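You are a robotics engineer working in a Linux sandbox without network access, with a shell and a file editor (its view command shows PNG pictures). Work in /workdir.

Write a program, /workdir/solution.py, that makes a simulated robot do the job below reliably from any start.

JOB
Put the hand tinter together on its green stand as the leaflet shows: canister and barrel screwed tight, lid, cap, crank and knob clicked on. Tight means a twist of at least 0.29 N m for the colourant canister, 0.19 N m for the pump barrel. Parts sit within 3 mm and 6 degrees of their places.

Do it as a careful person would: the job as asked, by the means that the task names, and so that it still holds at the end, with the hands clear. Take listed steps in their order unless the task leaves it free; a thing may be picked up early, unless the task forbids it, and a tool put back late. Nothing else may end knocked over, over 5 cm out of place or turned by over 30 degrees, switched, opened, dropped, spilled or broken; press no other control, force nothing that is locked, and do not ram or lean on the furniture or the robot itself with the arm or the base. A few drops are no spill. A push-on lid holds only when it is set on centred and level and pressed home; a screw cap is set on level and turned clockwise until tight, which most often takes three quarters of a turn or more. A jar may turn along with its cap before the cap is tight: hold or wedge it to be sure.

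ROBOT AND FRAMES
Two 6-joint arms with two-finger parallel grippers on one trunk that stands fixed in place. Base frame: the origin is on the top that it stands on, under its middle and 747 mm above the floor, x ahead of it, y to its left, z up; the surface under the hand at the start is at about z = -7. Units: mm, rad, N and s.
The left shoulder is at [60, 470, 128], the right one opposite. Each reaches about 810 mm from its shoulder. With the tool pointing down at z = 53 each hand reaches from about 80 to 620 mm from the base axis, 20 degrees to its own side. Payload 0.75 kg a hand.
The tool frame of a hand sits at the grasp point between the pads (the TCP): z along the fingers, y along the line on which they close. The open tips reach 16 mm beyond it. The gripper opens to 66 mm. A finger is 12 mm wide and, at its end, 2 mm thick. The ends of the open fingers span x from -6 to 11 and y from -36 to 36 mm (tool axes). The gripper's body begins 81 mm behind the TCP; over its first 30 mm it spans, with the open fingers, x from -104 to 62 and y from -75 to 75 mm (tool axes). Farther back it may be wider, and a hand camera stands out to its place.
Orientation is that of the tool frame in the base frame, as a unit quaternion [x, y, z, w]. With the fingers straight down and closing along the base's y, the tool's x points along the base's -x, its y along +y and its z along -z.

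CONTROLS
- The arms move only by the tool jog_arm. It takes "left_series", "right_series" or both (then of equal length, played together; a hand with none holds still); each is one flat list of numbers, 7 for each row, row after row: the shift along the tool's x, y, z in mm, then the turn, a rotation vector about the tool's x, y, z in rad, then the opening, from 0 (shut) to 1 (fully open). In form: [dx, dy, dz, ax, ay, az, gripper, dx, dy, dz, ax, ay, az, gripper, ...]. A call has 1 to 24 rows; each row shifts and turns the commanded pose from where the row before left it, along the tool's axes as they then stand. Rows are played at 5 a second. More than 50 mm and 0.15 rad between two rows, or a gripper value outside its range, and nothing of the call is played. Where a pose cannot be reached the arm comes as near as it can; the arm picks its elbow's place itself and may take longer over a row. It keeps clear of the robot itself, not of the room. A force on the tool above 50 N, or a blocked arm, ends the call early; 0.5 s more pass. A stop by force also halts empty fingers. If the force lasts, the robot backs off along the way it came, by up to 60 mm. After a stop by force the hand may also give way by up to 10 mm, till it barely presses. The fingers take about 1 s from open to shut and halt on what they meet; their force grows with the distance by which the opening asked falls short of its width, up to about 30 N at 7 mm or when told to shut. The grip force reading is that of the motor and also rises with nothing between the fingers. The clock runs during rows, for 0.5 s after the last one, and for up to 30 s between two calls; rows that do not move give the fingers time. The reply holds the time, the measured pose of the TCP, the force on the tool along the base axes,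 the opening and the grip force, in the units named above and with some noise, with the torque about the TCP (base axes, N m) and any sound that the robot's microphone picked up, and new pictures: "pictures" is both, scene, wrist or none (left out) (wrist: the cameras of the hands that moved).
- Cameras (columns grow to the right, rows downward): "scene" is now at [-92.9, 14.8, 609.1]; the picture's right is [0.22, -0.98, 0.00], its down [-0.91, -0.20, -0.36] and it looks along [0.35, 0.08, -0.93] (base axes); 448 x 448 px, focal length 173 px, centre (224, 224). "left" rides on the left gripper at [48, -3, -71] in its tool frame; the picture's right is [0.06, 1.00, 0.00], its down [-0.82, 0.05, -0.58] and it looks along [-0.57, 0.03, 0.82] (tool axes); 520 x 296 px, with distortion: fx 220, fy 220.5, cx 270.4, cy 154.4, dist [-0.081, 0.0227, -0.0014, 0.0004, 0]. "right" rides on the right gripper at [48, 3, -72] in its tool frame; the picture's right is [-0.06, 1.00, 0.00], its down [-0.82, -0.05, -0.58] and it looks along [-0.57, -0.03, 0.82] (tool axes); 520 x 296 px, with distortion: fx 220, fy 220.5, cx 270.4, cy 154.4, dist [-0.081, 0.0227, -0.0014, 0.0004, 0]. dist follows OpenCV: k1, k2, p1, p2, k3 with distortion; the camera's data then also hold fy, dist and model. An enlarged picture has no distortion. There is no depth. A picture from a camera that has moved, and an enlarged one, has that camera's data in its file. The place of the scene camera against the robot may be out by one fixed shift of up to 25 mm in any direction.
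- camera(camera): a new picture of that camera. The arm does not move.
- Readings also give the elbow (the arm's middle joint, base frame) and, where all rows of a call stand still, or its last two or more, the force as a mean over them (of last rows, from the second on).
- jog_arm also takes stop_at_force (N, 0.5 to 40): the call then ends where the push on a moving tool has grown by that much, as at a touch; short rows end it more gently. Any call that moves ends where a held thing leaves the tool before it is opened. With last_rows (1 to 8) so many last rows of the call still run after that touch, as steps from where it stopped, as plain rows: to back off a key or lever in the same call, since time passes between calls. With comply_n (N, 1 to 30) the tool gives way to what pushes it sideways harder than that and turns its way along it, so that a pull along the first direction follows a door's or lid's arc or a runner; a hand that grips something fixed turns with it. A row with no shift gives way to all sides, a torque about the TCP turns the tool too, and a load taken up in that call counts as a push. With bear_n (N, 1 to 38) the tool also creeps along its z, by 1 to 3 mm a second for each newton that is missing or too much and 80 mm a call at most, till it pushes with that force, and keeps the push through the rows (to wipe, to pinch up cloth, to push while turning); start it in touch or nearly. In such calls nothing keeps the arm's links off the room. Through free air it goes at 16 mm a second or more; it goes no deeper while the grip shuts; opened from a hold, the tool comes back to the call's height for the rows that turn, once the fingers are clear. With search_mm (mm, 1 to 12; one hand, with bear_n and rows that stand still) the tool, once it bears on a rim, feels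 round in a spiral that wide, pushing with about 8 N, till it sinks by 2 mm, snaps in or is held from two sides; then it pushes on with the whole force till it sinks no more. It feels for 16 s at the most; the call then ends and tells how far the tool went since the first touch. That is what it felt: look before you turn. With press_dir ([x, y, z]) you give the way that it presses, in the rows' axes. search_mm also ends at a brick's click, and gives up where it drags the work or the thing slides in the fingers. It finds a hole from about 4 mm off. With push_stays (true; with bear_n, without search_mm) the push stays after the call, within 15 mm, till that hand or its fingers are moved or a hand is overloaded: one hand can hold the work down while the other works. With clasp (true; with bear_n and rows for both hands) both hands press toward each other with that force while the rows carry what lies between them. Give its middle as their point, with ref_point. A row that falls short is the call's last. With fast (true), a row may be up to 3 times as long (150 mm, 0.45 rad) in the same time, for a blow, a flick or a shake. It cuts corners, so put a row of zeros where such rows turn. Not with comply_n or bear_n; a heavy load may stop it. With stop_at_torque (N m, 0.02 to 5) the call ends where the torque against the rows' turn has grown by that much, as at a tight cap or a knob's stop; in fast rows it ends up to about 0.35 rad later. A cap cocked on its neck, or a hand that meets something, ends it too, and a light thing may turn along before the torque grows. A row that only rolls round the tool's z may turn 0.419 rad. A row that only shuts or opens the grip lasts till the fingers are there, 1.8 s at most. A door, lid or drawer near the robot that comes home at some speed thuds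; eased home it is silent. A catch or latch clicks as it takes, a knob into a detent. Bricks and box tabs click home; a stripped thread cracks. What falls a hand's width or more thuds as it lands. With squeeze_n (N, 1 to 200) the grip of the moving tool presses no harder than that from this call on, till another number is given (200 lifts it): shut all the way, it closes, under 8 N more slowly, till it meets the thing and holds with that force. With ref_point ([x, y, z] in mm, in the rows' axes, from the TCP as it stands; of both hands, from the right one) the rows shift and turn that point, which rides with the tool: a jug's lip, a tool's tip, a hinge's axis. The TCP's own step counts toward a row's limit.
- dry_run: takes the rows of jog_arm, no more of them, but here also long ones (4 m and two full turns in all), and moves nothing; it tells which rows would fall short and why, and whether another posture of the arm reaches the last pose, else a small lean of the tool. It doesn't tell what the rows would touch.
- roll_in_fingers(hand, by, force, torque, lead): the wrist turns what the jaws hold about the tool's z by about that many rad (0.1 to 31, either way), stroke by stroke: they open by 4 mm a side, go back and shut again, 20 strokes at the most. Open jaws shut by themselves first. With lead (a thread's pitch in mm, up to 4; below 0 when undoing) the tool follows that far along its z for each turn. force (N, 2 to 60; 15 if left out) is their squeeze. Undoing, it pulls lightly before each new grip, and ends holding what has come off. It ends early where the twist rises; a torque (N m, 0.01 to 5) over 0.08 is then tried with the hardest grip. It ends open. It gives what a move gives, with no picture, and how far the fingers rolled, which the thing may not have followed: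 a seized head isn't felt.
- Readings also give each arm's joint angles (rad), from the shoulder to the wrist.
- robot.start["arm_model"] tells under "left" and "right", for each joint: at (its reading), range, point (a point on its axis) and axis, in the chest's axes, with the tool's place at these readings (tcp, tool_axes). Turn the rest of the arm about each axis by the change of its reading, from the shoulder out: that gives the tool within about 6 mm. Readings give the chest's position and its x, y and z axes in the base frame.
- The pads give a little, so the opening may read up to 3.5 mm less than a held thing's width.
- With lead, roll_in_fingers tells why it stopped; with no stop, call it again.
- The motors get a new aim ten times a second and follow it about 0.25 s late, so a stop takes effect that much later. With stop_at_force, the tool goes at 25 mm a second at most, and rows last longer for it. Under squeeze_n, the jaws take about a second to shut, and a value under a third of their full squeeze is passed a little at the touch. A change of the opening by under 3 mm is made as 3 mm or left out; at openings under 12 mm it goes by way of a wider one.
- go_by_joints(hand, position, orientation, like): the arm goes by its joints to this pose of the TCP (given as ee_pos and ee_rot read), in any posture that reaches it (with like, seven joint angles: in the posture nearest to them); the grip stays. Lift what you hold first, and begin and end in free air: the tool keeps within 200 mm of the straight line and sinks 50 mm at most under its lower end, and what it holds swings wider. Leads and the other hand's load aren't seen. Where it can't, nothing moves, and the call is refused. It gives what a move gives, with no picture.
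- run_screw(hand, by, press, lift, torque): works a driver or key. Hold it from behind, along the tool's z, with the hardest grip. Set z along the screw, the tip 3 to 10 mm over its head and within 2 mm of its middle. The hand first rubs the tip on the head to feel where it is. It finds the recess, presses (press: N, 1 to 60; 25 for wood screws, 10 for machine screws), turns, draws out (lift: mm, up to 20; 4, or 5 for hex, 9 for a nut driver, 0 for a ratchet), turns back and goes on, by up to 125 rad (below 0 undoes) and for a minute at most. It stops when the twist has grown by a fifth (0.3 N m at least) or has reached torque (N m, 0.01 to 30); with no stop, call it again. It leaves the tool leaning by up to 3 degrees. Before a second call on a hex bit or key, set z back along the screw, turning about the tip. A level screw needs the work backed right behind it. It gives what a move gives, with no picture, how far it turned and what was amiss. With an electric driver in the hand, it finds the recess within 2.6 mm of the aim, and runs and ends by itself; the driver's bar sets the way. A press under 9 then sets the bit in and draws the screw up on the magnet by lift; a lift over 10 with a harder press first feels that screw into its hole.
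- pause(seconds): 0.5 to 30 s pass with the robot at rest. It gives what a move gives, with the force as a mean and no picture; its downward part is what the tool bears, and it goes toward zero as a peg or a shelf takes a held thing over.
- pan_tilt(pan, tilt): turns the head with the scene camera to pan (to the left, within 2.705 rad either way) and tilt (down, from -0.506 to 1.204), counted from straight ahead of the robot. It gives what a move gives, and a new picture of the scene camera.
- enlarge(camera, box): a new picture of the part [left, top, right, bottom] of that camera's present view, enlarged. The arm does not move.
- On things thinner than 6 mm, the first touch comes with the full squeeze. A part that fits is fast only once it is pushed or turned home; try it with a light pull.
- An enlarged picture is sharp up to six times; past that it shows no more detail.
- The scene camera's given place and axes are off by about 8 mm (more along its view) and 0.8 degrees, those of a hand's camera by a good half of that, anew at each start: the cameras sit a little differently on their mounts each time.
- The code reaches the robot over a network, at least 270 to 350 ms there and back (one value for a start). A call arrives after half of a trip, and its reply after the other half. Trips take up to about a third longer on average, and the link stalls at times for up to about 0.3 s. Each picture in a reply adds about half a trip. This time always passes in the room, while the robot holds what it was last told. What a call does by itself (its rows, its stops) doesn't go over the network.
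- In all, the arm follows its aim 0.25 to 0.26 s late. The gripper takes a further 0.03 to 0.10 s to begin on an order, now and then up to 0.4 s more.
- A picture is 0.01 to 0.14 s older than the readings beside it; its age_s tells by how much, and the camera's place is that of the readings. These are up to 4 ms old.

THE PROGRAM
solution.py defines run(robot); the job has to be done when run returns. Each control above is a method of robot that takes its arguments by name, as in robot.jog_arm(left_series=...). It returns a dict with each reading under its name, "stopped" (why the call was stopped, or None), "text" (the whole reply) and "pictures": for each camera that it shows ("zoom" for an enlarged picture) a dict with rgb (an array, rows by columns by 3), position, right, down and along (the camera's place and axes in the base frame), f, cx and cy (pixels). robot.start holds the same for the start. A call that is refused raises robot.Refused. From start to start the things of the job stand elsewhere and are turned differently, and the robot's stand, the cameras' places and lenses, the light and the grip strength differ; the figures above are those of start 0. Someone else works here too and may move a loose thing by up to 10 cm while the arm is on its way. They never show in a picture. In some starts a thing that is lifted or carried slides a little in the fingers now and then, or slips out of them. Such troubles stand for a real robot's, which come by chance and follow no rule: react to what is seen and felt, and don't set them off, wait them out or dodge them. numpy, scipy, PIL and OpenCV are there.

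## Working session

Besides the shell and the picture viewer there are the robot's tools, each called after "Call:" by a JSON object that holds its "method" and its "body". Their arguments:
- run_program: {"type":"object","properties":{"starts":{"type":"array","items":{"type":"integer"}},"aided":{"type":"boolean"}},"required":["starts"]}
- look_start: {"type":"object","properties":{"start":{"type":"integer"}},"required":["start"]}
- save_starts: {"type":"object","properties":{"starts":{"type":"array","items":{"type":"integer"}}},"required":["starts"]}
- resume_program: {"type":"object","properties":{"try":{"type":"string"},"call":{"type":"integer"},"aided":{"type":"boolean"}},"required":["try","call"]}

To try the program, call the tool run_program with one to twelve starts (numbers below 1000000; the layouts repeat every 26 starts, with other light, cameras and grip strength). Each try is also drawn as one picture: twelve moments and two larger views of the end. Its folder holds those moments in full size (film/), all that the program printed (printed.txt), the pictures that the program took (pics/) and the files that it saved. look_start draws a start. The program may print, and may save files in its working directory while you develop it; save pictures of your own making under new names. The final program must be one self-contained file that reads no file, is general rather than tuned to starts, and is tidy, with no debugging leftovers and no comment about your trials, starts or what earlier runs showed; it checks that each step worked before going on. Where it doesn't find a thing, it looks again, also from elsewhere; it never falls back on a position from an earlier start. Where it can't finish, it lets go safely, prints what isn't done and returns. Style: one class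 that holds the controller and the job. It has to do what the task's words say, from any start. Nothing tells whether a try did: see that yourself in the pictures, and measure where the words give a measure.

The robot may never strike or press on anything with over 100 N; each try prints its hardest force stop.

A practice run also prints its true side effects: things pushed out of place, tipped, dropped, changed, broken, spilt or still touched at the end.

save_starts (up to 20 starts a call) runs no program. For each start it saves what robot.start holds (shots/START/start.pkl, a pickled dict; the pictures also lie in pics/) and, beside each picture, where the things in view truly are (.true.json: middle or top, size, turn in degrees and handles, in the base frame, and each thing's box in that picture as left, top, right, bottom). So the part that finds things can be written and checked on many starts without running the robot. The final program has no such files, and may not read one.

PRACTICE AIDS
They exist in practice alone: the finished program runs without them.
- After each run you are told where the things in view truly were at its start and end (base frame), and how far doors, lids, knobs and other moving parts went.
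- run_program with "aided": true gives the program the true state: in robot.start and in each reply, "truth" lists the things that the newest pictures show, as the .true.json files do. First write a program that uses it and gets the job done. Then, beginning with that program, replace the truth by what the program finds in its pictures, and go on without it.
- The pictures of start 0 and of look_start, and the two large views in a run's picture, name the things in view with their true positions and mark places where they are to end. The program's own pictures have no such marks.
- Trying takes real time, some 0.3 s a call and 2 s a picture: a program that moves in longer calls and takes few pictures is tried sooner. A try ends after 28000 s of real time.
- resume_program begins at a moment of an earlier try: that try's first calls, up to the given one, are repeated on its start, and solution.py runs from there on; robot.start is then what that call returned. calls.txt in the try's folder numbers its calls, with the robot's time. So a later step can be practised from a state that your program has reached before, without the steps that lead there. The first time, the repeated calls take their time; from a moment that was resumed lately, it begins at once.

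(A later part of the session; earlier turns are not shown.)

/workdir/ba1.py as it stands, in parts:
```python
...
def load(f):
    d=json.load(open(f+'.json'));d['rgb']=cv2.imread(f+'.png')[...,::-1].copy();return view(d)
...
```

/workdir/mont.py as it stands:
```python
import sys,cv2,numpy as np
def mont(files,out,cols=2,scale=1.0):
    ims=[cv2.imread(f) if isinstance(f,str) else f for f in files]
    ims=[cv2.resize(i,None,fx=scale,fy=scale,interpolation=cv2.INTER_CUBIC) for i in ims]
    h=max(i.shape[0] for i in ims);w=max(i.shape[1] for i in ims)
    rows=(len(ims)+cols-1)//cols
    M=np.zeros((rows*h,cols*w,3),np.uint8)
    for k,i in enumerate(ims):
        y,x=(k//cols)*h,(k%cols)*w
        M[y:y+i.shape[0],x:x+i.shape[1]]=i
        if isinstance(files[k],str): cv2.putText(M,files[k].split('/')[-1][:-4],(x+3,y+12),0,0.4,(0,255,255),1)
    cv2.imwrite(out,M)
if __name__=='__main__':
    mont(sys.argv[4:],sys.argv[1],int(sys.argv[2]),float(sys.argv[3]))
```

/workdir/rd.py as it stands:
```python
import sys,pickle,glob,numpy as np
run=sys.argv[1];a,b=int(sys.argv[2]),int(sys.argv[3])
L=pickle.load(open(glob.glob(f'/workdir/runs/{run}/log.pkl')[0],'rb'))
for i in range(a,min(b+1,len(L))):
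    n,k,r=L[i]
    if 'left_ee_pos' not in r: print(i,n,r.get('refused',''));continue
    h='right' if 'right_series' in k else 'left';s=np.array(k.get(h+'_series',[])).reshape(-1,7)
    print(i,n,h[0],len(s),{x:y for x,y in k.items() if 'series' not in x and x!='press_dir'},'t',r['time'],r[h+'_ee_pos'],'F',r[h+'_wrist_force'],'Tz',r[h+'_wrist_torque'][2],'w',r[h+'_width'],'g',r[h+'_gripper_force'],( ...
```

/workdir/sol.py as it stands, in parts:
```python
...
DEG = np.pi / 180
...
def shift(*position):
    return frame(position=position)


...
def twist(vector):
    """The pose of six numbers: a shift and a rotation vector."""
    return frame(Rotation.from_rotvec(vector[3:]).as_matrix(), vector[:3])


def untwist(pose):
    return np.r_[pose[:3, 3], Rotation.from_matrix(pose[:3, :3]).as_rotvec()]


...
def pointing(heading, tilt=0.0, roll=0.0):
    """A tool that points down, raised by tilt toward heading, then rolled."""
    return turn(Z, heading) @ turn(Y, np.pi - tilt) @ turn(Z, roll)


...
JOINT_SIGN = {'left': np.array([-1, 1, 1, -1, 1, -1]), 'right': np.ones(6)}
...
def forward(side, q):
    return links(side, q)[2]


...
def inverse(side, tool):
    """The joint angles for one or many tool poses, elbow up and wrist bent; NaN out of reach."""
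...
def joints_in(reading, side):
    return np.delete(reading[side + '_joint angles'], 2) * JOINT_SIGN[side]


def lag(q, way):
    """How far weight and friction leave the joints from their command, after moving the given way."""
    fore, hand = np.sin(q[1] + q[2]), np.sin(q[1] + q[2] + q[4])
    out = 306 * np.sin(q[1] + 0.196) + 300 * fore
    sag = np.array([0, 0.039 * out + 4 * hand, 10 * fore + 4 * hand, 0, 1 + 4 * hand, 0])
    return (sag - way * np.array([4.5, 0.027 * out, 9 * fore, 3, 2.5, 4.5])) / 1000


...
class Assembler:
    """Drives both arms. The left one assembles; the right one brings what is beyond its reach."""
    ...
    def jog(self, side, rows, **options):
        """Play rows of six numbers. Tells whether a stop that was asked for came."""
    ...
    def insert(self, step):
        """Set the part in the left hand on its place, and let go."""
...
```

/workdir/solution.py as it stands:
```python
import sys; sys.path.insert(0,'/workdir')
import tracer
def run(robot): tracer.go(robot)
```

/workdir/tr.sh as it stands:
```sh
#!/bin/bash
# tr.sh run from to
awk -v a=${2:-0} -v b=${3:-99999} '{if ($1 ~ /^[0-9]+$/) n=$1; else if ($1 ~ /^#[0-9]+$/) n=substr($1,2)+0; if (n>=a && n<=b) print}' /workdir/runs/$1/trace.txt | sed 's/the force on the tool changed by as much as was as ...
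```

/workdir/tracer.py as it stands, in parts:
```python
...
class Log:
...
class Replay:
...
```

```bash
cd /workdir && cat > bad.sh <<'E'
#!/bin/bash
# only the unusual lines
/workdir/tr.sh "$@" | grep -v -E "^ #.* FS| base |survey| room | plan (left|right) |settle [0-7] |STEP|look [a-z]* r(1\.|0\.[789])[0-9]* moved \[ ?-?[0-3]\.[0-9]? +-?[0-3]\.[0-9]? +-?[0-3]\.|inspect True|load r(1\.|0\.[89])[0-9]* sh[0-9.]* \[ ?-?0\.[0-9]? +-?0\.[0-9]? +-?[01]\.[0-9]? ?\] \[ ?-?[0-2]\.[0-9]? +-?[0-2]\.| lower .* ok |heard: snap" | awk '{if ($3=="take") {t=$0} else {if (t!="" && $0 !~ /^ /) print t; t=""; print}}' | cut -c1-140
E
chmod +x bad.sh; for s in 0 3 4 8 10; do echo == $s; ./bad.sh 037_start$s; done
```

```text
== 0
 32 t74 cal left 13 [-0.2 0.2 0.1 1.7 1.2 -2. ] [-1.2 1.1 0.2] stand [237.3 222. -8.5] -93.0
 58 t131 inspect False r0.98 s0.93 sh1.00 [-0.3 0.1 16. ] [-4. 25.4 -1.1] T [4. 4.] yaw-80 tilt26 foot77
 61 t137 inspect False r0.90 s0.86 sh1.00 [-0.4 0.1 14.8] [-3.7 25.6 0.2] T [3. 3.] yaw-80 tilt26 foot77
seal: it does not sit on its place
 65 t144 inspect False r0.94 s0.89 sh1.00 [ 0.2 0.2 14.8] [-3.3 25.8 0. ] T [4. 4.] yaw-80 tilt26 foot77
 #80 the held thing left the tool F [0.1, -0.1, -2.2] Tz 0.03 w 20.8 
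 80 t169 take left score -8.8 slant 0 site 8 w 20.8 [239.6 250.8 93.5]
seal: it slipped out of the fingers
 83 t172 inspect False r0.83 s0.79 sh1.00 [ 0.8 -0.8 14.2] [-0.4 -0.3 -2.7] T [3. 3.] yaw-80 tilt24 foot74
 87 t180 inspect False r0.95 s0.90 sh1.00 [-0.3 0. 15.3] [14.5 18.4 0.3] T [3. 3.] yaw-80 tilt24 foot74
 105 t210 load r0.86 sh0.80 [ 0.4 0.3 -1.3] [-0.3 -3. 0.2]
 116 t224 inspect False r0.73 s0.69 sh1.00 [-0.6 -0.2 14.3] [ 0.2 -0.1 0.9] T [1. 3.] yaw-65 tilt24 foot76
 120 t230 inspect False r0.90 s0.86 sh1.00 [-0.6 -1.3 16. ] [ 6.9 -22.7 -2.6] T [1. 1.] yaw-65 tilt24 foot76
seal: it does not sit on its place
Giving up: the seal could not be fitted. Not done: seal, canister, paddle, lid, crank, valve, barrel, plunger, cap, collar, knob.
 122 t238 END ['seal', 'canister', 'paddle', 'lid', 'crank', 'valve', 'barrel', 'plunger', 'cap', 'collar', 'knob'] 240s cpu 31
== 3
 37 t92 cal left 13 [-0.1 0.3 -0.3 -1.2 -1.6 -2.1] [-2.3 -3. -2.2] stand [236.8 111. -5.2] -93.1
 67 t153 settle 8 [-0.9 1. ] [-0.2 0.3]
 #88 the held thing left the tool heard: thud F [-0.2, -0.6, 0.0] Tz 0.05 w 0.0 
canister: it slipped out of the fingers
 90 t193 search canister
 #164 the torque grew by the amount asked F [0.5, 1.3, 0.6] Tz -0.41 w 54.7 
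 166 t359 screw sum 18.9 5.8/0.06 5.8/0.08 5.8/0.07 1.5/-0.41
 267 t539 take left score -31.4 slant 48 site 13 w 0.0 [ 87.1 136.8 13.7]
crank: the grip missed
 269 t543 search crank
 311 t659 cal right 12 [ 0.9 0.5 0.3 -3.7 -0.8 -0.7] [-3.3 2. 4.5] stand [236.8 111. -5.2] -93.1
 #330 the held thing left the tool F [1.3, 0.8, 0.1] Tz 0.01 w 0.0 
crank: it slipped out of the fingers
 332 t706 search crank
 448 t950 look barrel r0.68 moved [-0.3 -0. 0.2] tilt 0 sunk -0.2
 473 t986 settle 8 [-0.4 -0.7] [-1.7 -1.4]
 #654 the torque grew by the amount asked F [-1.4, 2.0, -1.5] Tz -0.2 w 28.8 
 656 t1268 screw sum 19.0 0.9/0.11 0.9/0.08 0.9/0.06 0.9/0.07 0.9/0.06 0.9/0.12 0.9/0.10 0.9/0.07 0.9/0.07 0.9/0.09 0.9/0.09 0.9/0.10 0.9/0.
 662 t1283 look plunger r0.76 moved [ 3.7 -2.4 -5.5] tilt 0 sunk 1.6
 675 t1310 load r1.01 sh0.87 [-0.1 1. 0. ] [ 0.8 1.2 -1.1]
 687 t1325 settle 8 [0.6 0.4] [-0.5 0.5]
 690 t1330 lower [ 43.6 1.3 155.4] HIGH F [-0.1, 2.5, -1.0]
 #691 went: [-2.8, 2.1, -4.7] F [-2.4, -2.6, 8.0] Tz 0.13 w 10.9 {'bear_n': 6}
 696 t1354 inspect False r1.21 s0.85 sh0.58 [-0.1 0.1 54.8] [ 0.9 -0.9 0.9] T [-3. -5.] yaw46 tilt2 foot147
 700 t1361 inspect False r0.96 s0.79 sh0.47 [-0.2 0.2 54.7] [ 0.4 0.4 -0.5] T [-3. -5.] yaw46 tilt2 foot147
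plunger: it does not sit on its place
 704 t1366 inspect False r0.87 s0.77 sh0.48 [-0.4 -0.2 54.7] [-0.2 0.8 0.1] T [-3. -5.] yaw46 tilt2 foot147
 719 t1392 load r1.05 sh0.91 [-0.1 -0.1 6.6] [ 1. 1.4 -0.1]
 728 t1406 lower [ 42.9 -2.3 164.9] HIGH F [0.2, 0.3, 0.8]
 #729 it sank and bears again, or is held from two sides went: [-1.1, -5.7, -6.6] F [-0.6, 2.6, -1.7] Tz -0.02 w 10.9 {'bear_n': 6}
 730 t1421 lower [ 51.3 -2.3 158.6] HIGH F [-1.2, 4.4, -5.0]
 743 t1440 lower [ 47.1 0.1 163.5] HIGH F [-0.3, 2.3, 0.2]
 #744 went: [8.5, 4.7, -0.2] F [-3.6, 6.3, 7.0] Tz 0.0 w 10.9 {'bear_n': 6}
 745 t1452 lower [ 44.1 9.5 163.7] HIGH F [-2.6, 6.6, -2.9]
 748 t1455 load r0.74 sh0.91 [-0.5 0.1 -0.5] [-0.3 -0.2 -0. ]
 760 t1470 settle 8 [ 0.9 -0.7] [-2.4 3. ]
 763 t1476 lower [ 43.8 0.1 163.9] HIGH F [-1.6, 3.9, -2.0]
 #764 it sank and bears again, or is held from two sides went: [-9.8, -10.2, -6.5] F [-0.8, 2.8, -2.4] Tz -0.05 w 10.9 {'bear_n': 6}
 765 t1493 lower [ 57.2 -7.7 157.4] HIGH F [-1.0, 2.2, -2.6]
plunger: it does not go in
 771 t1507 search plunger
 779 t1518 plan NONE
 783 t1537 look plunger LOST
 783 t1537 search plunger
 810 t1596 look plunger LOST
 810 t1596 search plunger
 842 t1670 look plunger LOST
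 842 t1670 search plunger
 874 t1747 look plunger LOST
 874 t1747 search plunger
 906 t1821 look plunger LOST
 906 t1821 search plunger
 938 t1896 look plunger LOST
 938 t1896 search plunger
 970 t1974 look plunger LOST
 970 t1974 search plunger
1002 t2056 look plunger LOST
1002 t2056 search plunger
1034 t2139 look plunger LOST
plunger: its place stays unsure
Giving up: the plunger could not be fitted. Not done: plunger, cap, collar, knob.
1037 t2153 END ['plunger', 'cap', 'collar', 'knob'] 2048s cpu 339
== 4
 38 t97 cal left 13 [ 0.4 0.1 -0.3 -2.1 -0.8 4.9] [-0.6 -5.1 1.7] stand [167.6 137. -3.1] -76.2
 73 t171 look canister LOST
 73 t171 search canister
 111 t247 lower [-39.7 0.2 90.3] HIGH F [-0.4, 0.0, -0.4]
 #112 it sank and bears again, or is held from two sides went: [1.3, -0.4, -4.3] F [-1.0, -0.6, 1.2] Tz 0.07 w 55.1 {'bear_n': 6}
 116 t262 inspect False r0.13 s0.75 sh0.82 [-0. 2.2 0.8] [ 2. 1.3 -1.3] T [-2. -1.] yaw105 tilt0 foot82
 #159 the torque grew by the amount asked F [0.2, 0.5, 0.8] Tz -0.31 w 54.7 
 161 t368 screw sum 18.9 5.8/0.09 5.8/0.08 5.8/0.14 1.6/-0.31
 236 t494 lower [-39.6 0.7 181.4] HIGH F [-1.8, 1.6, -2.3]
 261 t535 load r0.95 sh0.59 [-1.1 0.5 -0.3] [-0. 0.4 -0.4]
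 309 t607 inspect False r0.76 s0.72 sh0.43 [1. 1.6 9.8] [-0.8 0.8 -0.3] T [-2. -2.] yaw157 tilt0 foot69
 344 t666 inspect False r0.47 s0.79 sh1.00 [ 0. 0.2 -0.1] [-0.1 0.3 1.1] T [-2. -2.] yaw77 tilt0 foot74
 #744 the torque grew by the amount asked F [0.0, 0.0, 3.5] Tz -0.31 w 28.5 
 746 t1242 screw sum 18.8 0.4/0.09 0.4/0.07 0.4/0.11 0.4/0.11 0.4/0.06 0.4/0.08 0.4/0.08 0.4/0.09 0.4/0.07 0.4/0.12 0.4/0.06 0.4/0.13 0.4/0.
 750 t1247 look plunger r1.12 moved [-0.5 0.4 11.4] tilt 0 sunk 16.0
 758 t1268 take left score -4.3 slant 15 site 82 w 25.5 [318.5 -47.6 104. ]
plunger: the fingers met something
 784 t1313 lower [ 43.7 0.8 174.9] HIGH F [1.4, -6.1, 10.0]
 #785 went: [1.3, -4.8, -2.3] F [0.1, 3.6, 8.7] Tz -0.09 w 11.0 {'bear_n': 6}
 786 t1331 lower [ 45.2 0.8 172.9] HIGH F [-1.4, 5.0, -3.3]
 789 t1334 load r0.84 sh0.90 [0.8 0.2 7.6] [-1.2 -0.6 0.6]
 798 t1346 lower [ 43.1 1.1 165.5] HIGH F [-0.3, 1.6, 0.8]
 #799 went: [5.1, -3.8, -1.8] F [-0.9, 3.6, 8.7] Tz 0.0 w 10.6 {'bear_n': 6}
 800 t1365 lower [ 47.1 4.4 163.5] HIGH F [-0.4, 3.8, -2.7]
 815 t1382 settle 8 [0.8 0.7] [-0.8 0.8]
 818 t1387 lower [ 39.5 2.7 164. ] HIGH F [-1.0, 3.2, -1.9]
 #819 went: [-2.1, 2.2, -1.6] F [1.5, -6.2, 8.6] Tz 0.03 w 11.0 {'bear_n': 6}
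 820 t1406 lower [ 32.3 4.3 162.1] HIGH F [0.2, -4.5, 11.2]
plunger: it does not go in
 826 t1418 search plunger
 870 t1535 cal right 12 [-0.9 -0.2 -0.2 0.5 2.1 -0.3] [ -7.9 -0.4 -10.2] stand [167.6 137. -3.1] -76.2
 877 t1555 look plunger r0.64 moved [0.2 0.7 0.6] tilt 94 sunk 0.6
 893 t1586 lower [ -3.2 166.9 2.7] HIGH F [-2.0, -4.5, 5.4]
 923 t1644 lower [ 45.2 -0.5 161.7] HIGH F [0.2, -0.1, 1.4]
 #924 went: [2.5, 0.5, -4.8] F [-2.4, 0.1, 11.4] Tz -0.01 w 10.6 {'bear_n': 6}
 925 t1663 lower [ 48.5 1.7 156.8] HIGH F [-1.8, -2.4, 13.0]
 936 t1677 lower [ 46.2 -0.2 164. ] HIGH F [2.5, -4.3, 9.2]
 #937 went: [8.9, -1.2, -0.1] F [-1.0, 6.6, 9.0] Tz -0.07 w 11.0 {'bear_n': 6}
 938 t1693 lower [ 50.4 -0.8 162.9] HIGH F [0.1, 2.6, -1.9]
 953 t1711 settle 8 [3. 1.8] [-0.4 0.1]
 956 t1716 lower [ 42.6 1.9 164.1] HIGH F [0.4, 0.5, 1.9]
 #957 went: [3.0, -4.0, -1.4] F [3.3, -4.4, 6.9] Tz -0.05 w 10.6 {'bear_n': 6}
 958 t1735 lower [ 47. 3.2 163. ] HIGH F [2.9, -4.8, 11.2]
plunger: it does not go in
Giving up: the plunger could not be fitted. Not done: plunger, cap, collar, knob.
 966 t1759 END ['plunger', 'cap', 'collar', 'knob'] 1561s cpu 100
== 8
 33 t74 cal left 13 [-0.1 -0.3 -0.2 -0.7 -0.6 -2.1] [-3.1 -3.6 -3.8] stand [254.4 118.9 -6.9] -95.0
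 90 t178 inspect False r0.35 s0.67 sh0.69 [-0.6 -0.1 7.3] [ 0. 1. -1.1] T [-1. -2.] yaw-166 tilt0 foot83
 #130 the torque grew by the amount asked F [1.2, -0.2, 0.5] Tz -0.39 w 54.5 
 132 t277 screw sum 19.0 5.8/0.05 5.8/0.09 5.8/0.05 1.6/-0.39
 151 t323 load r0.62 sh0.94 [ 3.4 -0. 16.9] [ -0.1 -12.3 0.5]
 163 t338 settle 8 [-0.9 -1.3] [-0.6 -2.3]
 167 t344 lower [-41.2 3.9 163.6] HIGH F [0.6, 2.2, 12.1]
 #168 went: [7.2, 1.3, -3.3] F [1.1, 1.1, 8.4] Tz -0.01 w 10.5 {'bear_n': 6}
 169 t363 lower [-41.8 11.6 159.9] HIGH F [0.9, 1.8, -1.6]
 172 t367 load r0.72 sh0.55 [ 0.2 -0.3 0.6] [ 0.1 -26. -0.2]
paddle: it has moved too far between the fingers
 #174 the held thing left the tool F [0.4, -0.5, 2.5] Tz 0.05 w 0.0 
paddle: it slipped out of the fingers
 176 t377 search paddle
 210 t447 look paddle r0.97 moved [-0.5 -6.5 -0.5] tilt 90 sunk -0.5
 296 t590 take left score -32.2 slant 70 site 13 w 0.0 [349.7 76.9 16.2]
crank: the grip missed
 298 t594 search crank
 319 t646 take left score -35.0 slant 70 site 13 w 31.1 [341.6 82.3 18.6]
crank: the fingers met something
 331 t677 take left score -37.0 slant 70 site 13 w 31.1 [347. 78.8 16.2]
crank: the fingers met something
Giving up: the crank could not be fitted. Not done: crank, valve, barrel, plunger, cap, collar, knob.
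 334 t688 END ['crank', 'valve', 'barrel', 'plunger', 'cap', 'collar', 'knob'] 697s cpu 89
== 10
 34 t82 cal left 13 [ 0.1 0.1 0.1 -1.8 -3.5 2.9] [-5.4 -3.6 8.2] stand [281. 147.9 -9.2] -90.6
 90 t190 inspect False r0.10 s0.43 sh0.50 [1.2 3. 1.7] [ 2.1 -0. -0.6] T [-2. -8.] yaw151 tilt0 foot86
 93 t194 inspect False r0.28 s0.72 sh0.97 [-1.6 2.3 1.2] [ 1.6 2.7 -0.2] T [-3. -7.] yaw151 tilt0 foot86
canister: it does not sit on its place
 97 t200 inspect False r0.31 s0.65 sh0.96 [-1.7 2.6 0.7] [2.1 2.9 1.2] T [-4. -7.] yaw151 tilt0 foot86
 97 t200 search canister
 110 t237 look canister LOST
 110 t237 search canister
 #124 left hand out of reach, approached as far as the arm can: row 17 (row 17: the arm would meet the robot's body; short by 11.0 mm and 0.
canister: the arm fell short
canister: the arm fell short
Giving up: the canister could not be fitted. Not done: canister, paddle, lid, crank, valve, barrel, plunger, cap, collar, knob.
 #129 left hand out of reach, approached as far as the arm can: row 11 (row 11: joint 5 at its end (1 is at the shoulder); short by 5.0 mm a
 #130 left hand out of reach, approached as far as the arm can: row 5 (row 5: the arm would meet the robot's body; short by 9.0 mm and 0.017
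While clearing the hands: the arm fell short
 132 t306 END ['canister', 'paddle', 'lid', 'crank', 'valve', 'barrel', 'plunger', 'cap', 'collar', 'knob'] 307s cpu 48
```

```bash
cd /workdir && cat > cmdq.py <<'E'
"""reconstruct commanded joints from a log"""
from tracer import *
def series(run,side='left'):
    L=Replay(run).L;q=joints_in(L[0][2],side);C=forward(side,q-lag(q,0));out=[]
    for i,(n,k,r) in enumerate(L):
        if n!='jog_arm' or side+'_series' not in k or 'refused' in r: continue
        rows=np.array(k[side+'_series']).reshape(-1,7);c0=inverse(side,C);q0=q;path=[c0]
        for row in rows: C=C@twist(row[:6]);path.append(inverse(side,C))
        q=joints_in(r,side);reset=bool(r['stopped']) or 'bear_n' in k
        if reset: C=forward(side,q)
        out.append(Record(i=i,q=q,q0=q0,c=inverse(side,C),c0=c0,reset=reset,r=r,k=k,n=len(rows),path=np.array(path)))
    return out
if __name__=='__main__':
    np.set_printoptions(formatter={'float':lambda x:'%5.0f'%x})
    for s in series(sys.argv[1]):
        if int(sys.argv[2])<=s.i<=int(sys.argv[3]): print(s.i,s.n,'dc',(s.c-s.c0)*1e3,'dq',(s.q-s.q0)*1e3,'e',(s.q-s.c-lag(s.q,0))*1e3,s.r['left_ee_pos'],'R' if s.reset else '');q=s.q
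    print(q/DEG)
E
python3 cmdq.py 037_start1 721 734; python3 cmdq.py 037_start3 462 474;python3 cmdq.py 037_start8 152 164
```

```text
721 3 dc [    6    36    18    -0   -13     0] dq [    0     8    30     2   -21    -2] e [   -6   -45    15     4   -19    -1] [180.4, 83.6, 273.6] 
722 3 dc [    2    16     9    -2   -13     0] dq [    0    25     0    -2    -3    -2] e [   -7   -36     6     5    -9    -3] [180.9, 79.1, 263.2] 
723 1 dc [    2   -58    26    -3   -24   -15] dq [    0   -32    11     0   -16   -16] e [   -9    -9    -9     7    -2    -3] [180.5, 82.0, 272.6] 
724 4 dc [    2    45    32    -4   -22     8] dq [    0    13    43    -7   -31     0] e [  -11   -41     2     4   -11   -12] [180.3, 80.1, 255.5] 
725 1 dc [    0     0     0     9     0     0] dq [    0     0     2     2    -4     4] e [  -11   -41     4    -3   -15    -8] [180.7, 80.1, 254.7] 
726 1 dc [    0    -0     0     3     0     0] dq [    0     0     2     0     0     0] e [  -11   -41     6    -6   -15    -8] [180.7, 80.1, 254.7] 
727 1 dc [    0    -0     0     3     0     0] dq [    0     0     0     7     0     0] e [  -11   -41     6    -1   -15    -8] [181.8, 80.3, 254.5] 
728 1 dc [   -0     0    -0    -9     0    -0] dq [    0     3     0     2     2     0] e [  -11   -38     6    10   -13    -8] [182.1, 80.3, 253.3] 
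729 1 dc [    0     0     0    -5     0     0] dq [    0     0     0     0     0     0] e [  -11   -38     6    15   -13    -8] [182.1, 80.3, 253.3] 
730 1 dc [    0     0     0    -5     0    -0] dq [    3     0     0    -5     0     3] e [   -8   -38     6    15   -13    -5] [182.4, 80.5, 253.1] 
731 1 dc [   -0     0     0    -5    -4    -0] dq [    4     0     0    -6    -2     0] e [   -4   -38     6    14   -11    -5] [182.6, 80.3, 252.5] 
732 1 dc [    0     0     0    -3     0     0] dq [    0     0     0    -1     0     0] e [   -4   -38     6    16   -11    -5] [182.6, 80.3, 252.5] 
733 3 dc [   -4   -34    32    16   -25    -8] dq [    0   -12    17     0   -14    -3] e [    0   -16   -10    -0    -1     0] [182.5, 81.6, 252.7] R
734 2 dc [    0    16   131     1  -115   -26] dq [    0    16   131     1  -115   -26] e [    0   -16   -10    -0    -1     0] [183.4, 80.6, 207.6] R
[  -80    13    79    15    94  -105]
462 1 dc [    8    -2    21    -2   -20     0] dq [    4    -2    23    -3   -23     0] e [   -9    32    -1    11    -9     1] [236.3, 78.3, 189.8] 
463 1 dc [    2    -9    20    -0   -19     0] dq [    1    -7    19     0   -18     0] e [  -10    34    -2    11    -8     1] [236.2, 78.9, 186.9] 
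464 1 dc [    1    -1    13     0   -14     0] dq [    0    -2     5     0   -10     0] e [  -11    33   -10    11    -4     1] [236.8, 78.2, 185.8] 
465 2 dc [    1    39    20    -0   -17     0] dq [    2    16    25     0   -23     0] e [   -9    10    -5    11    -9     1] [237.4, 78.8, 171.7] 
466 1 dc [    0     0     0    -2    -2     0] dq [    0     2     0     0    -2     0] e [   -9    12    -5    13    -9     1] [237.5, 78.6, 171.2] 
467 1 dc [    0     0     0    -2     0     0] dq [    0     0     0    -2     0     0] e [   -9    12    -5    13    -9     1] [236.9, 78.6, 170.6] 
468 1 dc [    0     0     0     0    -2     0] dq [    0     1     0     0     4     0] e [   -9    13    -5    13    -3     1] [236.7, 79.0, 170.3] 
469 1 dc [    0    -0     0     0    -5     0] dq [    0     0     0     0    -2     0] e [   -9    13    -5    13    -0     1] [236.9, 78.4, 170.1] 
470 1 dc [    0     0    -0     0    -2     0] dq [    0     0     0     0     0     0] e [   -9    13    -5    13     2     1] [236.9, 78.4, 170.1] 
471 1 dc [    0     0    -0     0    -2     0] dq [    0     0     0     0   -10     0] e [   -9    13    -5    13    -6     1] [237.7, 76.4, 169.9] 
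472 1 dc [    0    -0     0     0     5     0] dq [    0     0     3    -2     3     0] e [   -9    13    -2    11    -8     1] [236.8, 77.7, 169.1] 
473 1 dc [    0    -0     0     8     1     0] dq [    0     0     0     9     4     0] e [   -9    13    -2    12    -5     1] [238.4, 79.1, 169.4] 
474 3 dc [   -0     6    25     0   -24     0] dq [    0     0    18     0   -23     0] e [   -9     7    -8    12    -4     1] [238.3, 78.4, 164.0] 
[  -66    16    81     2    85  -152]
152 3 dc [   87   162  -272  -147   253    64] dq [   93   143  -254  -152   242    64] e [   -4   -21    -2     7    -0   -19] [258.1, 160.9, 325.7] 
153 4 dc [    3     5    72    -4   -34     6] dq [    0     9    52    -9   -31     0] e [   -7   -18   -23     2     3   -25] [258.3, 158.7, 307.9] 
154 1 dc [    3   -37    18     9    -5     8] dq [    5   -20    23     5    -7     7] e [   -5    -1   -18    -2     2   -26] [257.9, 163.8, 308.1] 
155 2 dc [  -14    25    14     0   -13     0] dq [    0     6    15     2   -12     2] e [    9   -20   -18    -0     3   -24] [259.1, 162.5, 301.5] 
156 1 dc [    0    -0     0    -7    -2     0] dq [   -4     3     0    -7     0     0] e [    5   -17   -18    -0     5   -24] [257.2, 160.8, 300.5] 
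157 1 dc [    0     0    -0     8    -2     0] dq [   -1     0     0    11     0     2] e [    4   -17   -18     3     7   -22] [258.5, 161.3, 300.0] 
158 1 dc [   -0     0    -0     0     0    -0] dq [    0     0     0     0     0     0] e [    4   -17   -18     2     7   -22] [258.5, 161.2, 300.0] 
159 1 dc [    0     0     0    -2     0     0] dq [    0     0     0     0     0     0] e [    4   -17   -18     4     7   -22] [258.5, 161.2, 300.0] 
160 1 dc [    0     0     0    -2     0     0] dq [    0     0     2    -7    -4     0] e [    4   -17   -16    -0     3   -22] [257.3, 159.9, 299.7] 
161 1 dc [    0     0     0     3     5     0] dq [    0     0    -2     0     2     0] e [    4   -17   -18    -3     0   -22] [257.2, 160.2, 299.7] 
162 1 dc [    0     0    -0     6     0     0] dq [    0     0     2     0     0     0] e [    4   -17   -16    -9     0   -22] [257.2, 160.2, 299.7] 
163 1 dc [    0     0    -0     6     0     0] dq [   -4     2     0    14     5     0] e [   -0   -15   -16    -0     5   -22] [258.3, 161.8, 299.6] 
164 3 dc [    6   -20    37    -0   -30     0] dq [    0    -9    32     0   -28     0] e [   -6    -3   -21    -0     7   -22] [258.2, 162.2, 293.1] 
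[  -59     3    73     3   104   -36]
```

```bash
cd /workdir/runs && ls 037_start4/ | grep -E "v0(7[4-9]|8[0-1])" | tr '\n' ' '; ls 037_start8 | grep -E "v0(28|29|30|31|32)" | tr '\n' ' '; ls 037_start3 | grep -E "v02[56]" | tr '\n' ' '; python3 ../mont.py /tmp/m.png 3 0.9 037_start4/v0750_look.jpg 037_start4/v0789_load.jpg 037_start8/v0151_load.jpg 037_start10/v0093_inspect.jpg 037_start10/v0097_inspect.jpg 037_start3/v0783_look.jpg 037_start8/$(ls 037_start8 | grep -E "v028.*look" | tail -1) 037_start8/$(ls 037_start8 | grep -E "v032.*look" | tail -1) 037_start3/$(ls 037_start3 | grep -E "v025.*look" | tail -1); cd ..; ./tr.sh 037_start10 60 97; python3 rd.py 037_start1 44 48; python3 rd.py 037_start1 72 75
```

```text
v0747_inspect.jpg v0750_look.jpg v0750_survey.jpg v0752_look.jpg v0761_look.jpg v0763_look.jpg v0776_load.jpg v0789_load.jpg v0803_load.jpg v0282_inspect.jpg v0286_look.jpg v0306_survey.jpg v0310_look.jpg v0312_look.jpg v0323_look.jpg v0325_look.jpg v0253_look.jpg v0255_look.jpg v0257_look.jpg  62 t141 base s0.78 sh0.41 [ 0.6 -0. 0. ]
 62 t141 inspect True r0.75 s0.71 sh1.00 [ 0.3 -0.6 -1.7] [ 0.8 -0.4 -0.7] T [-3. -9.] yaw151 tilt0 foot72
 62 t141 STEP canister 156s
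 65 t150 look canister r0.80 moved [ 1.9 -0. 1.7] tilt 90 sunk 1.9
 67 t152 look canister r0.91 moved [-0.1 0.1 -0.5] tilt 90 sunk 1.5
 77 t169 take left score -10.9 slant 56 site 79 w 54.9 [350.4 287.1 26.4]
 80 t176 load r1.03 sh0.48 [ 0.3 0.5 -0. ] [ 0. -0.6 -0.1]
 80 t176 base s0.00 sh0.00 [0. 0. 0.]
 86 t184 settle 2 [-0.9 0. ] [-0.2 -0.1]
 87 t186 lower [-39.9 0.8 84.8] ok F [1.3, 0.5, 5.0]
 90 t190 base s0.71 sh0.12 [-0.7 0.8 -0.1]
 90 t190 inspect False r0.10 s0.43 sh0.50 [1.2 3. 1.7] [ 2.1 -0. -0.6] T [-2. -8.] yaw151 tilt0 foot86
 93 t194 base s0.80 sh0.33 [-1.3 -0.2 -1. ]
 93 t194 inspect False r0.28 s0.72 sh0.97 [-1.6 2.3 1.2] [ 1.6 2.7 -0.2] T [-3. -7.] yaw151 tilt0 foot86
canister: it does not sit on its place
 94 t197 STEP canister 207s
 97 t200 base s0.76 sh0.42 [-1.6 -0.5 -0.6]
 97 t200 inspect False r0.31 s0.65 sh0.96 [-1.7 2.6 0.7] [2.1 2.9 1.2] T [-4. -7.] yaw151 tilt0 foot86
 97 t200 search canister
44 jog_arm l 3 {'stop_at_force': 7.0} t 113.9 [207.1, -20.4, 23.4] F [0.9, -9.0, -1.1] Tz -0.03 w 52.1 g 0.1 
45 jog_arm l 3 {'stop_at_force': 7.0} t 115.3 [208.0, -17.0, 16.0] F [1.3, -9.3, -0.9] Tz -0.05 w 52.1 g 0.0 
46 jog_arm l 2 {'stop_at_force': 7.0} t 117.3 [208.3, -15.9, 13.3] F [0.7, -7.5, 2.3] Tz 0.0 w 51.7 g 0.0 the force on the tool change
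47 jog_arm l 1 {} t 118.4 [207.3, -16.3, 21.2] F [-0.2, 0.2, -2.4] Tz -0.07 w 52.1 g 0.0 
48 jog_arm l 1 {'squeeze_n': 3} t 122.4 [207.5, -17.6, 24.1] F [-0.4, -3.0, -1.1] Tz 0.0 w 0.0 g 0.0 
72 jog_arm l 2 {'stop_at_force': 7.0} t 174.9 [203.1, -24.2, 20.6] F [0.0, -9.9, -1.5] Tz -0.04 w 52.1 g 0.2 
73 jog_arm l 3 {'stop_at_force': 7.0} t 176.3 [203.7, -23.0, 15.1] F [1.9, -8.9, -0.8] Tz -0.03 w 52.1 g 0.0 
74 jog_arm l 2 {'stop_at_force': 7.0} t 177.6 [206.6, -20.4, 10.3] F [0.3, -9.7, -1.4] Tz -0.02 w 52.1 g 0.1 
75 jog_arm l 1 {'squeeze_n': 3} t 180.6 [206.6, -19.4, 11.7] F [-1.0, -1.8, -0.5] Tz -0.04 w 34.2 g 4.0 
```

View /tmp/m.png

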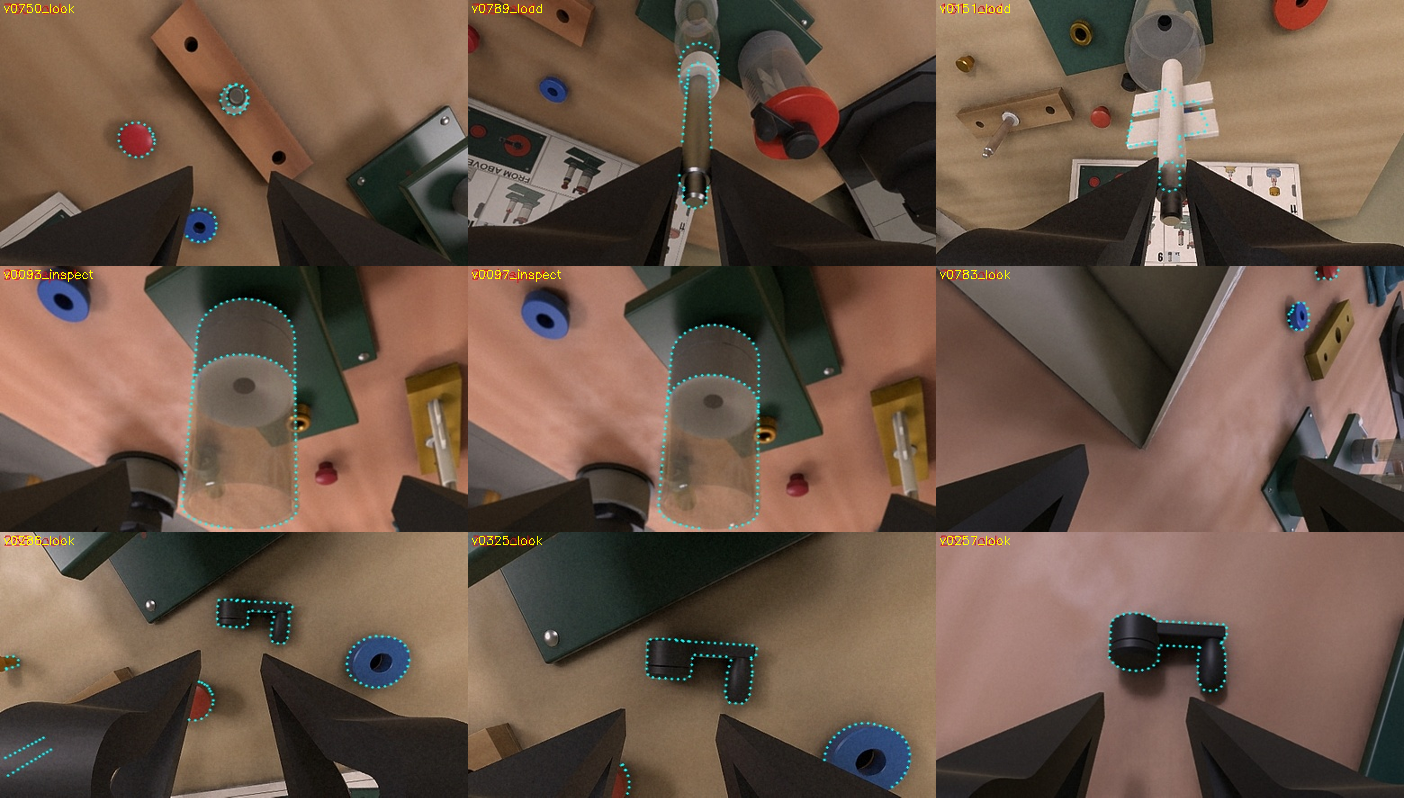

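```bash
cd /workdir
cat > exp1.py <<'E'
from tracer import *
def run(robot):
    L=Log(robot);a=Assembler(L);rng=np.random.default_rng(1);side='left';D=[]
    def absol(c):
        P=forward(side,c);a.reading=L.go_by_joints(hand=side,position=P[:3,3].tolist(),orientation=Rotation.from_matrix(P[:3,:3]).as_quat().tolist(),like=np.insert(c*JOINT_SIGN[side],2,0).tolist())
    def cmd(c0,c,n):
        P=[forward(side,c0+(c-c0)*k/n) for k in range(n+1)];a.jog(side,[untwist(inv(x)@y) for x,y in zip(P,P[1:])])
    q=inverse(side,shift(250,200,330)@pointing(0));c=q-lag(q,0);absol(c)
    q=inverse(side,shift(230,90,250)@pointing(0));c=q-lag(q,0);absol(c);t=a.reading['time'];absol(c);print(a.reading['time']-t)
    for j in range(5):
        for k in range(30):
            q=joints_in(a.reading,side);d=rng.choice([-1,1])*rng.uniform(2,8)/1e3;w=np.zeros(6);w[j]=np.sign(d);n=1 if k%2 else 4
            c1=q+d*np.eye(6)[j]-lag(q,w);cmd(c,c1,n);c=c1;D.append((j,d,n,q,c,joints_in(a.reading,side),a.reading['left_ee_pos']))
    pickle.dump(D,open('exp.pkl','wb'))
E
cp solution.py wrapper.py; printf "import sys; sys.path.insert(0,'/workdir')\nfrom exp1 import run\n" > solution.py
```

```text
(no output)
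```

Call:
{"method": "run_program", "body": {"starts": [1,3], "aided": true}}

```text
start 1: the program ran to its end; ended at 202 s after 153 calls; force stops 0; side effects: none; picture: runs/038_start1/film.png
truly, at the start (base frame, mm): canister seal middle [215.0, -12.0, -1.0], turned -115.0 degrees; stirring paddle middle [278.0, -32.0, 55.0], turned -92.0 degrees; pump valve middle [213.0, -148.0, 7.0], turned -30.0 degrees; pump plunger middle [276.0, -97.0, 52.0], turned -92.0 degrees; dose collar middle [87.0, -14.0, 2.0], turned -140.0 degrees; colourant canister middle [29.0, 147.0, 23.0], turned 32.0 degrees; canister lid middle [317.0, 224.0, 3.0], turned -56.0 degrees; stirring crank middle [284.0, 417.0, 4.0], turned -166.0 degrees; pump barrel middle [201.0, -214.0, 12.0], turned -28.0 degrees; barrel cap middle [4.0, -204.0, 3.0], turned -88.0 degrees; plunger knob middle [240.0, 260.0, 8.0], turned 140.0 degrees; leaflet middle [566.0, 14.0, 128.0], turned -92.0 degrees; teal t-shirt middle [282.0, -428.0, 27.0], its own corners (two of the hem, then the upper outer ends) [[203.0, -430.0, -4.0], [275.0, -423.0, -4.0], [327.0, -528.0, -4.0], [230.0, -349.0, -4.0]], the middle of its top edge [365.0, -453.0, 0.0], 20% lying open
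truly, at the end (base frame, mm): canister seal middle [215.0, -12.0, -1.0], turned -115.0 degrees; stirring paddle middle [278.0, -32.0, 55.0], turned -92.0 degrees; pump valve middle [213.0, -148.0, 7.0], turned -30.0 degrees; pump plunger middle [276.0, -97.0, 52.0], turned -92.0 degrees; dose collar middle [87.0, -14.0, 2.0], turned -140.0 degrees; colourant canister middle [29.0, 147.0, 23.0], turned 32.0 degrees; canister lid middle [317.0, 224.0, 3.0], turned -56.0 degrees; stirring crank middle [284.0, 417.0, 4.0], turned -166.0 degrees; pump barrel middle [201.0, -214.0, 12.0], turned -28.0 degrees; barrel cap middle [4.0, -204.0, 3.0], turned -88.0 degrees; plunger knob middle [240.0, 260.0, 8.0], turned 140.0 degrees; leaflet middle [566.0, 14.0, 128.0], turned -92.0 degrees; teal t-shirt middle [282.0, -428.0, 27.0], its own corners (two of the hem, then the upper outer ends) [[203.0, -430.0, -4.0], [275.0, -423.0, -4.0], [327.0, -528.0, -4.0], [230.0, -349.0, -4.0]], the middle of its top edge [365.0, -453.0, 0.0], 20% lying open
1.0

start 3: the program ran to its end; ended at 210 s after 153 calls; force stops 0; side effects: none; picture: runs/038_start3/film.png
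truly, at the start (base frame, mm): canister seal middle [360.0, 109.0, 0.0], turned -55.0 degrees; stirring paddle middle [327.0, -46.0, 56.0], turned -93.0 degrees; pump plunger middle [324.0, -111.0, 53.0], turned -93.0 degrees; dose collar middle [68.0, 46.0, 3.0], turned 13.0 degrees; colourant canister middle [204.0, 269.0, 24.0], turned -118.0 degrees; canister lid middle [376.0, 211.0, 4.0], turned -134.0 degrees; stirring crank middle [93.0, 152.0, 5.0], turned 17.0 degrees; pump barrel middle [43.0, -145.0, 13.0], turned -52.0 degrees; barrel cap middle [407.0, -24.0, 4.0], turned 159.0 degrees; plunger knob middle [411.0, -151.0, 9.0], turned -59.0 degrees; leaflet middle [593.0, 105.0, 128.0], turned -81.0 degrees; teal t-shirt middle [327.0, -442.0, 28.0], its own corners (two of the hem, then the upper outer ends) [[248.0, -443.0, -3.0], [320.0, -437.0, -3.0], [372.0, -542.0, -3.0], [276.0, -363.0, -3.0]], the middle of its top edge [410.0, -468.0, 1.0], 20% lying open
truly, at the end (base frame, mm): canister seal middle [360.0, 109.0, 0.0], turned -55.0 degrees; stirring paddle middle [327.0, -46.0, 56.0], turned -93.0 degrees; pump plunger middle [324.0, -111.0, 53.0], turned -93.0 degrees; dose collar middle [68.0, 46.0, 3.0], turned 13.0 degrees; colourant canister middle [204.0, 269.0, 24.0], turned -118.0 degrees; canister lid middle [376.0, 211.0, 4.0], turned -134.0 degrees; stirring crank middle [93.0, 152.0, 5.0], turned 17.0 degrees; pump barrel middle [43.0, -145.0, 13.0], turned -52.0 degrees; barrel cap middle [407.0, -24.0, 4.0], turned 159.0 degrees; plunger knob middle [411.0, -151.0, 9.0], turned -59.0 degrees; leaflet middle [593.0, 105.0, 128.0], turned -81.0 degrees; teal t-shirt middle [327.0, -442.0, 28.0], its own corners (two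 of the hem, then the upper outer ends) [[248.0, -443.0, -3.0], [320.0, -437.0, -3.0], [372.0, -542.0, -3.0], [276.0, -363.0, -3.0]], the middle of its top edge [410.0, -468.0, 1.0], 20% lying open
1.1
```

```bash
cd /workdir && cp wrapper.py solution.py; cat > exp1a.py <<'E'
from tracer import *
for f in sorted(glob.glob('runs/038*/exp.pkl')):
    D=pickle.load(open(f,'rb'))
    for j in range(5):
        X=[x for x in D if x[0]==j];d=np.array([x[1] for x in X])*1e3;n=np.array([x[2] for x in X]);dq=np.array([x[5]-x[3] for x in X])*1e3;e=(dq[:,j]-d)*np.sign(d)
        print('j%d'%(j+1),*['%s n%d %.1f±%.1f'%('+-'[s<0],m,e[(np.sign(d)==s)&(n==m)].mean(),e[(np.sign(d)==s)&(n==m)].std()) for s in(1,-1) for m in (1,4)],'stuck',(abs(dq[:,j])<.5).sum(),'others',np.sqrt((dq**2).mean(0)))
E
python3 exp1a.py
```

```text
j1 + n1 -2.6±1.2 + n4 -2.3±0.8 - n1 0.6±0.7 - n4 -0.6±2.3 stuck 3 others [4.9 0.6 0.  0.7 2.1 0.4]
j2 + n1 2.8±3.8 + n4 2.2±2.1 - n1 -1.1±1.4 - n4 -0.2±1.8 stuck 0 others [0.4 7.  0.8 0.6 3.  0. ]
j3 + n1 3.8±3.2 + n4 4.3±6.1 - n1 -0.7±5.3 - n4 -0.2±3.1 stuck 4 others [0.  0.  7.9 0.9 4.6 0. ]
j4 + n1 -1.5±2.4 + n4 -1.9±2.9 - n1 -1.1±1.6 - n4 -0.5±0.7 stuck 7 others [0.  0.  0.4 4.7 3.3 0.7]
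j5 + n1 -5.7±1.8 + n4 -4.0±2.0 - n1 4.4±3.8 - n4 3.3±2.7 stuck 4 others [0.  0.  1.  0.8 7.  0. ]
j1 + n1 -1.3±0.8 + n4 0.1±0.7 - n1 -0.8±0.9 - n4 -0.9±1.9 stuck 1 others [4.9 0.5 0.5 0.4 2.9 0.7]
j2 + n1 3.5±3.1 + n4 4.7±3.5 - n1 -4.8±1.2 - n4 -5.2±1.2 stuck 5 others [1.  7.3 1.6 1.1 2.4 0.7]
j3 + n1 -5.0±1.1 + n4 -2.7±2.2 - n1 15.0±6.1 - n4 13.9±4.3 stuck 8 others [ 0.6  1.4 15.4  1.   5.3  0. ]
j4 + n1 -3.8±2.6 + n4 -5.0±2.5 - n1 3.9±2.0 - n4 3.3±3.1 stuck 12 others [ 1.5 12.6 32.2  6.2 18.   1.8]
j5 + n1 -11.3±14.2 + n4 -10.9±29.8 - n1 7.8±7.2 - n4 3.8±15.2 stuck 2 others [ 1.9 13.4 33.4  2.2 20.2  4.6]
```

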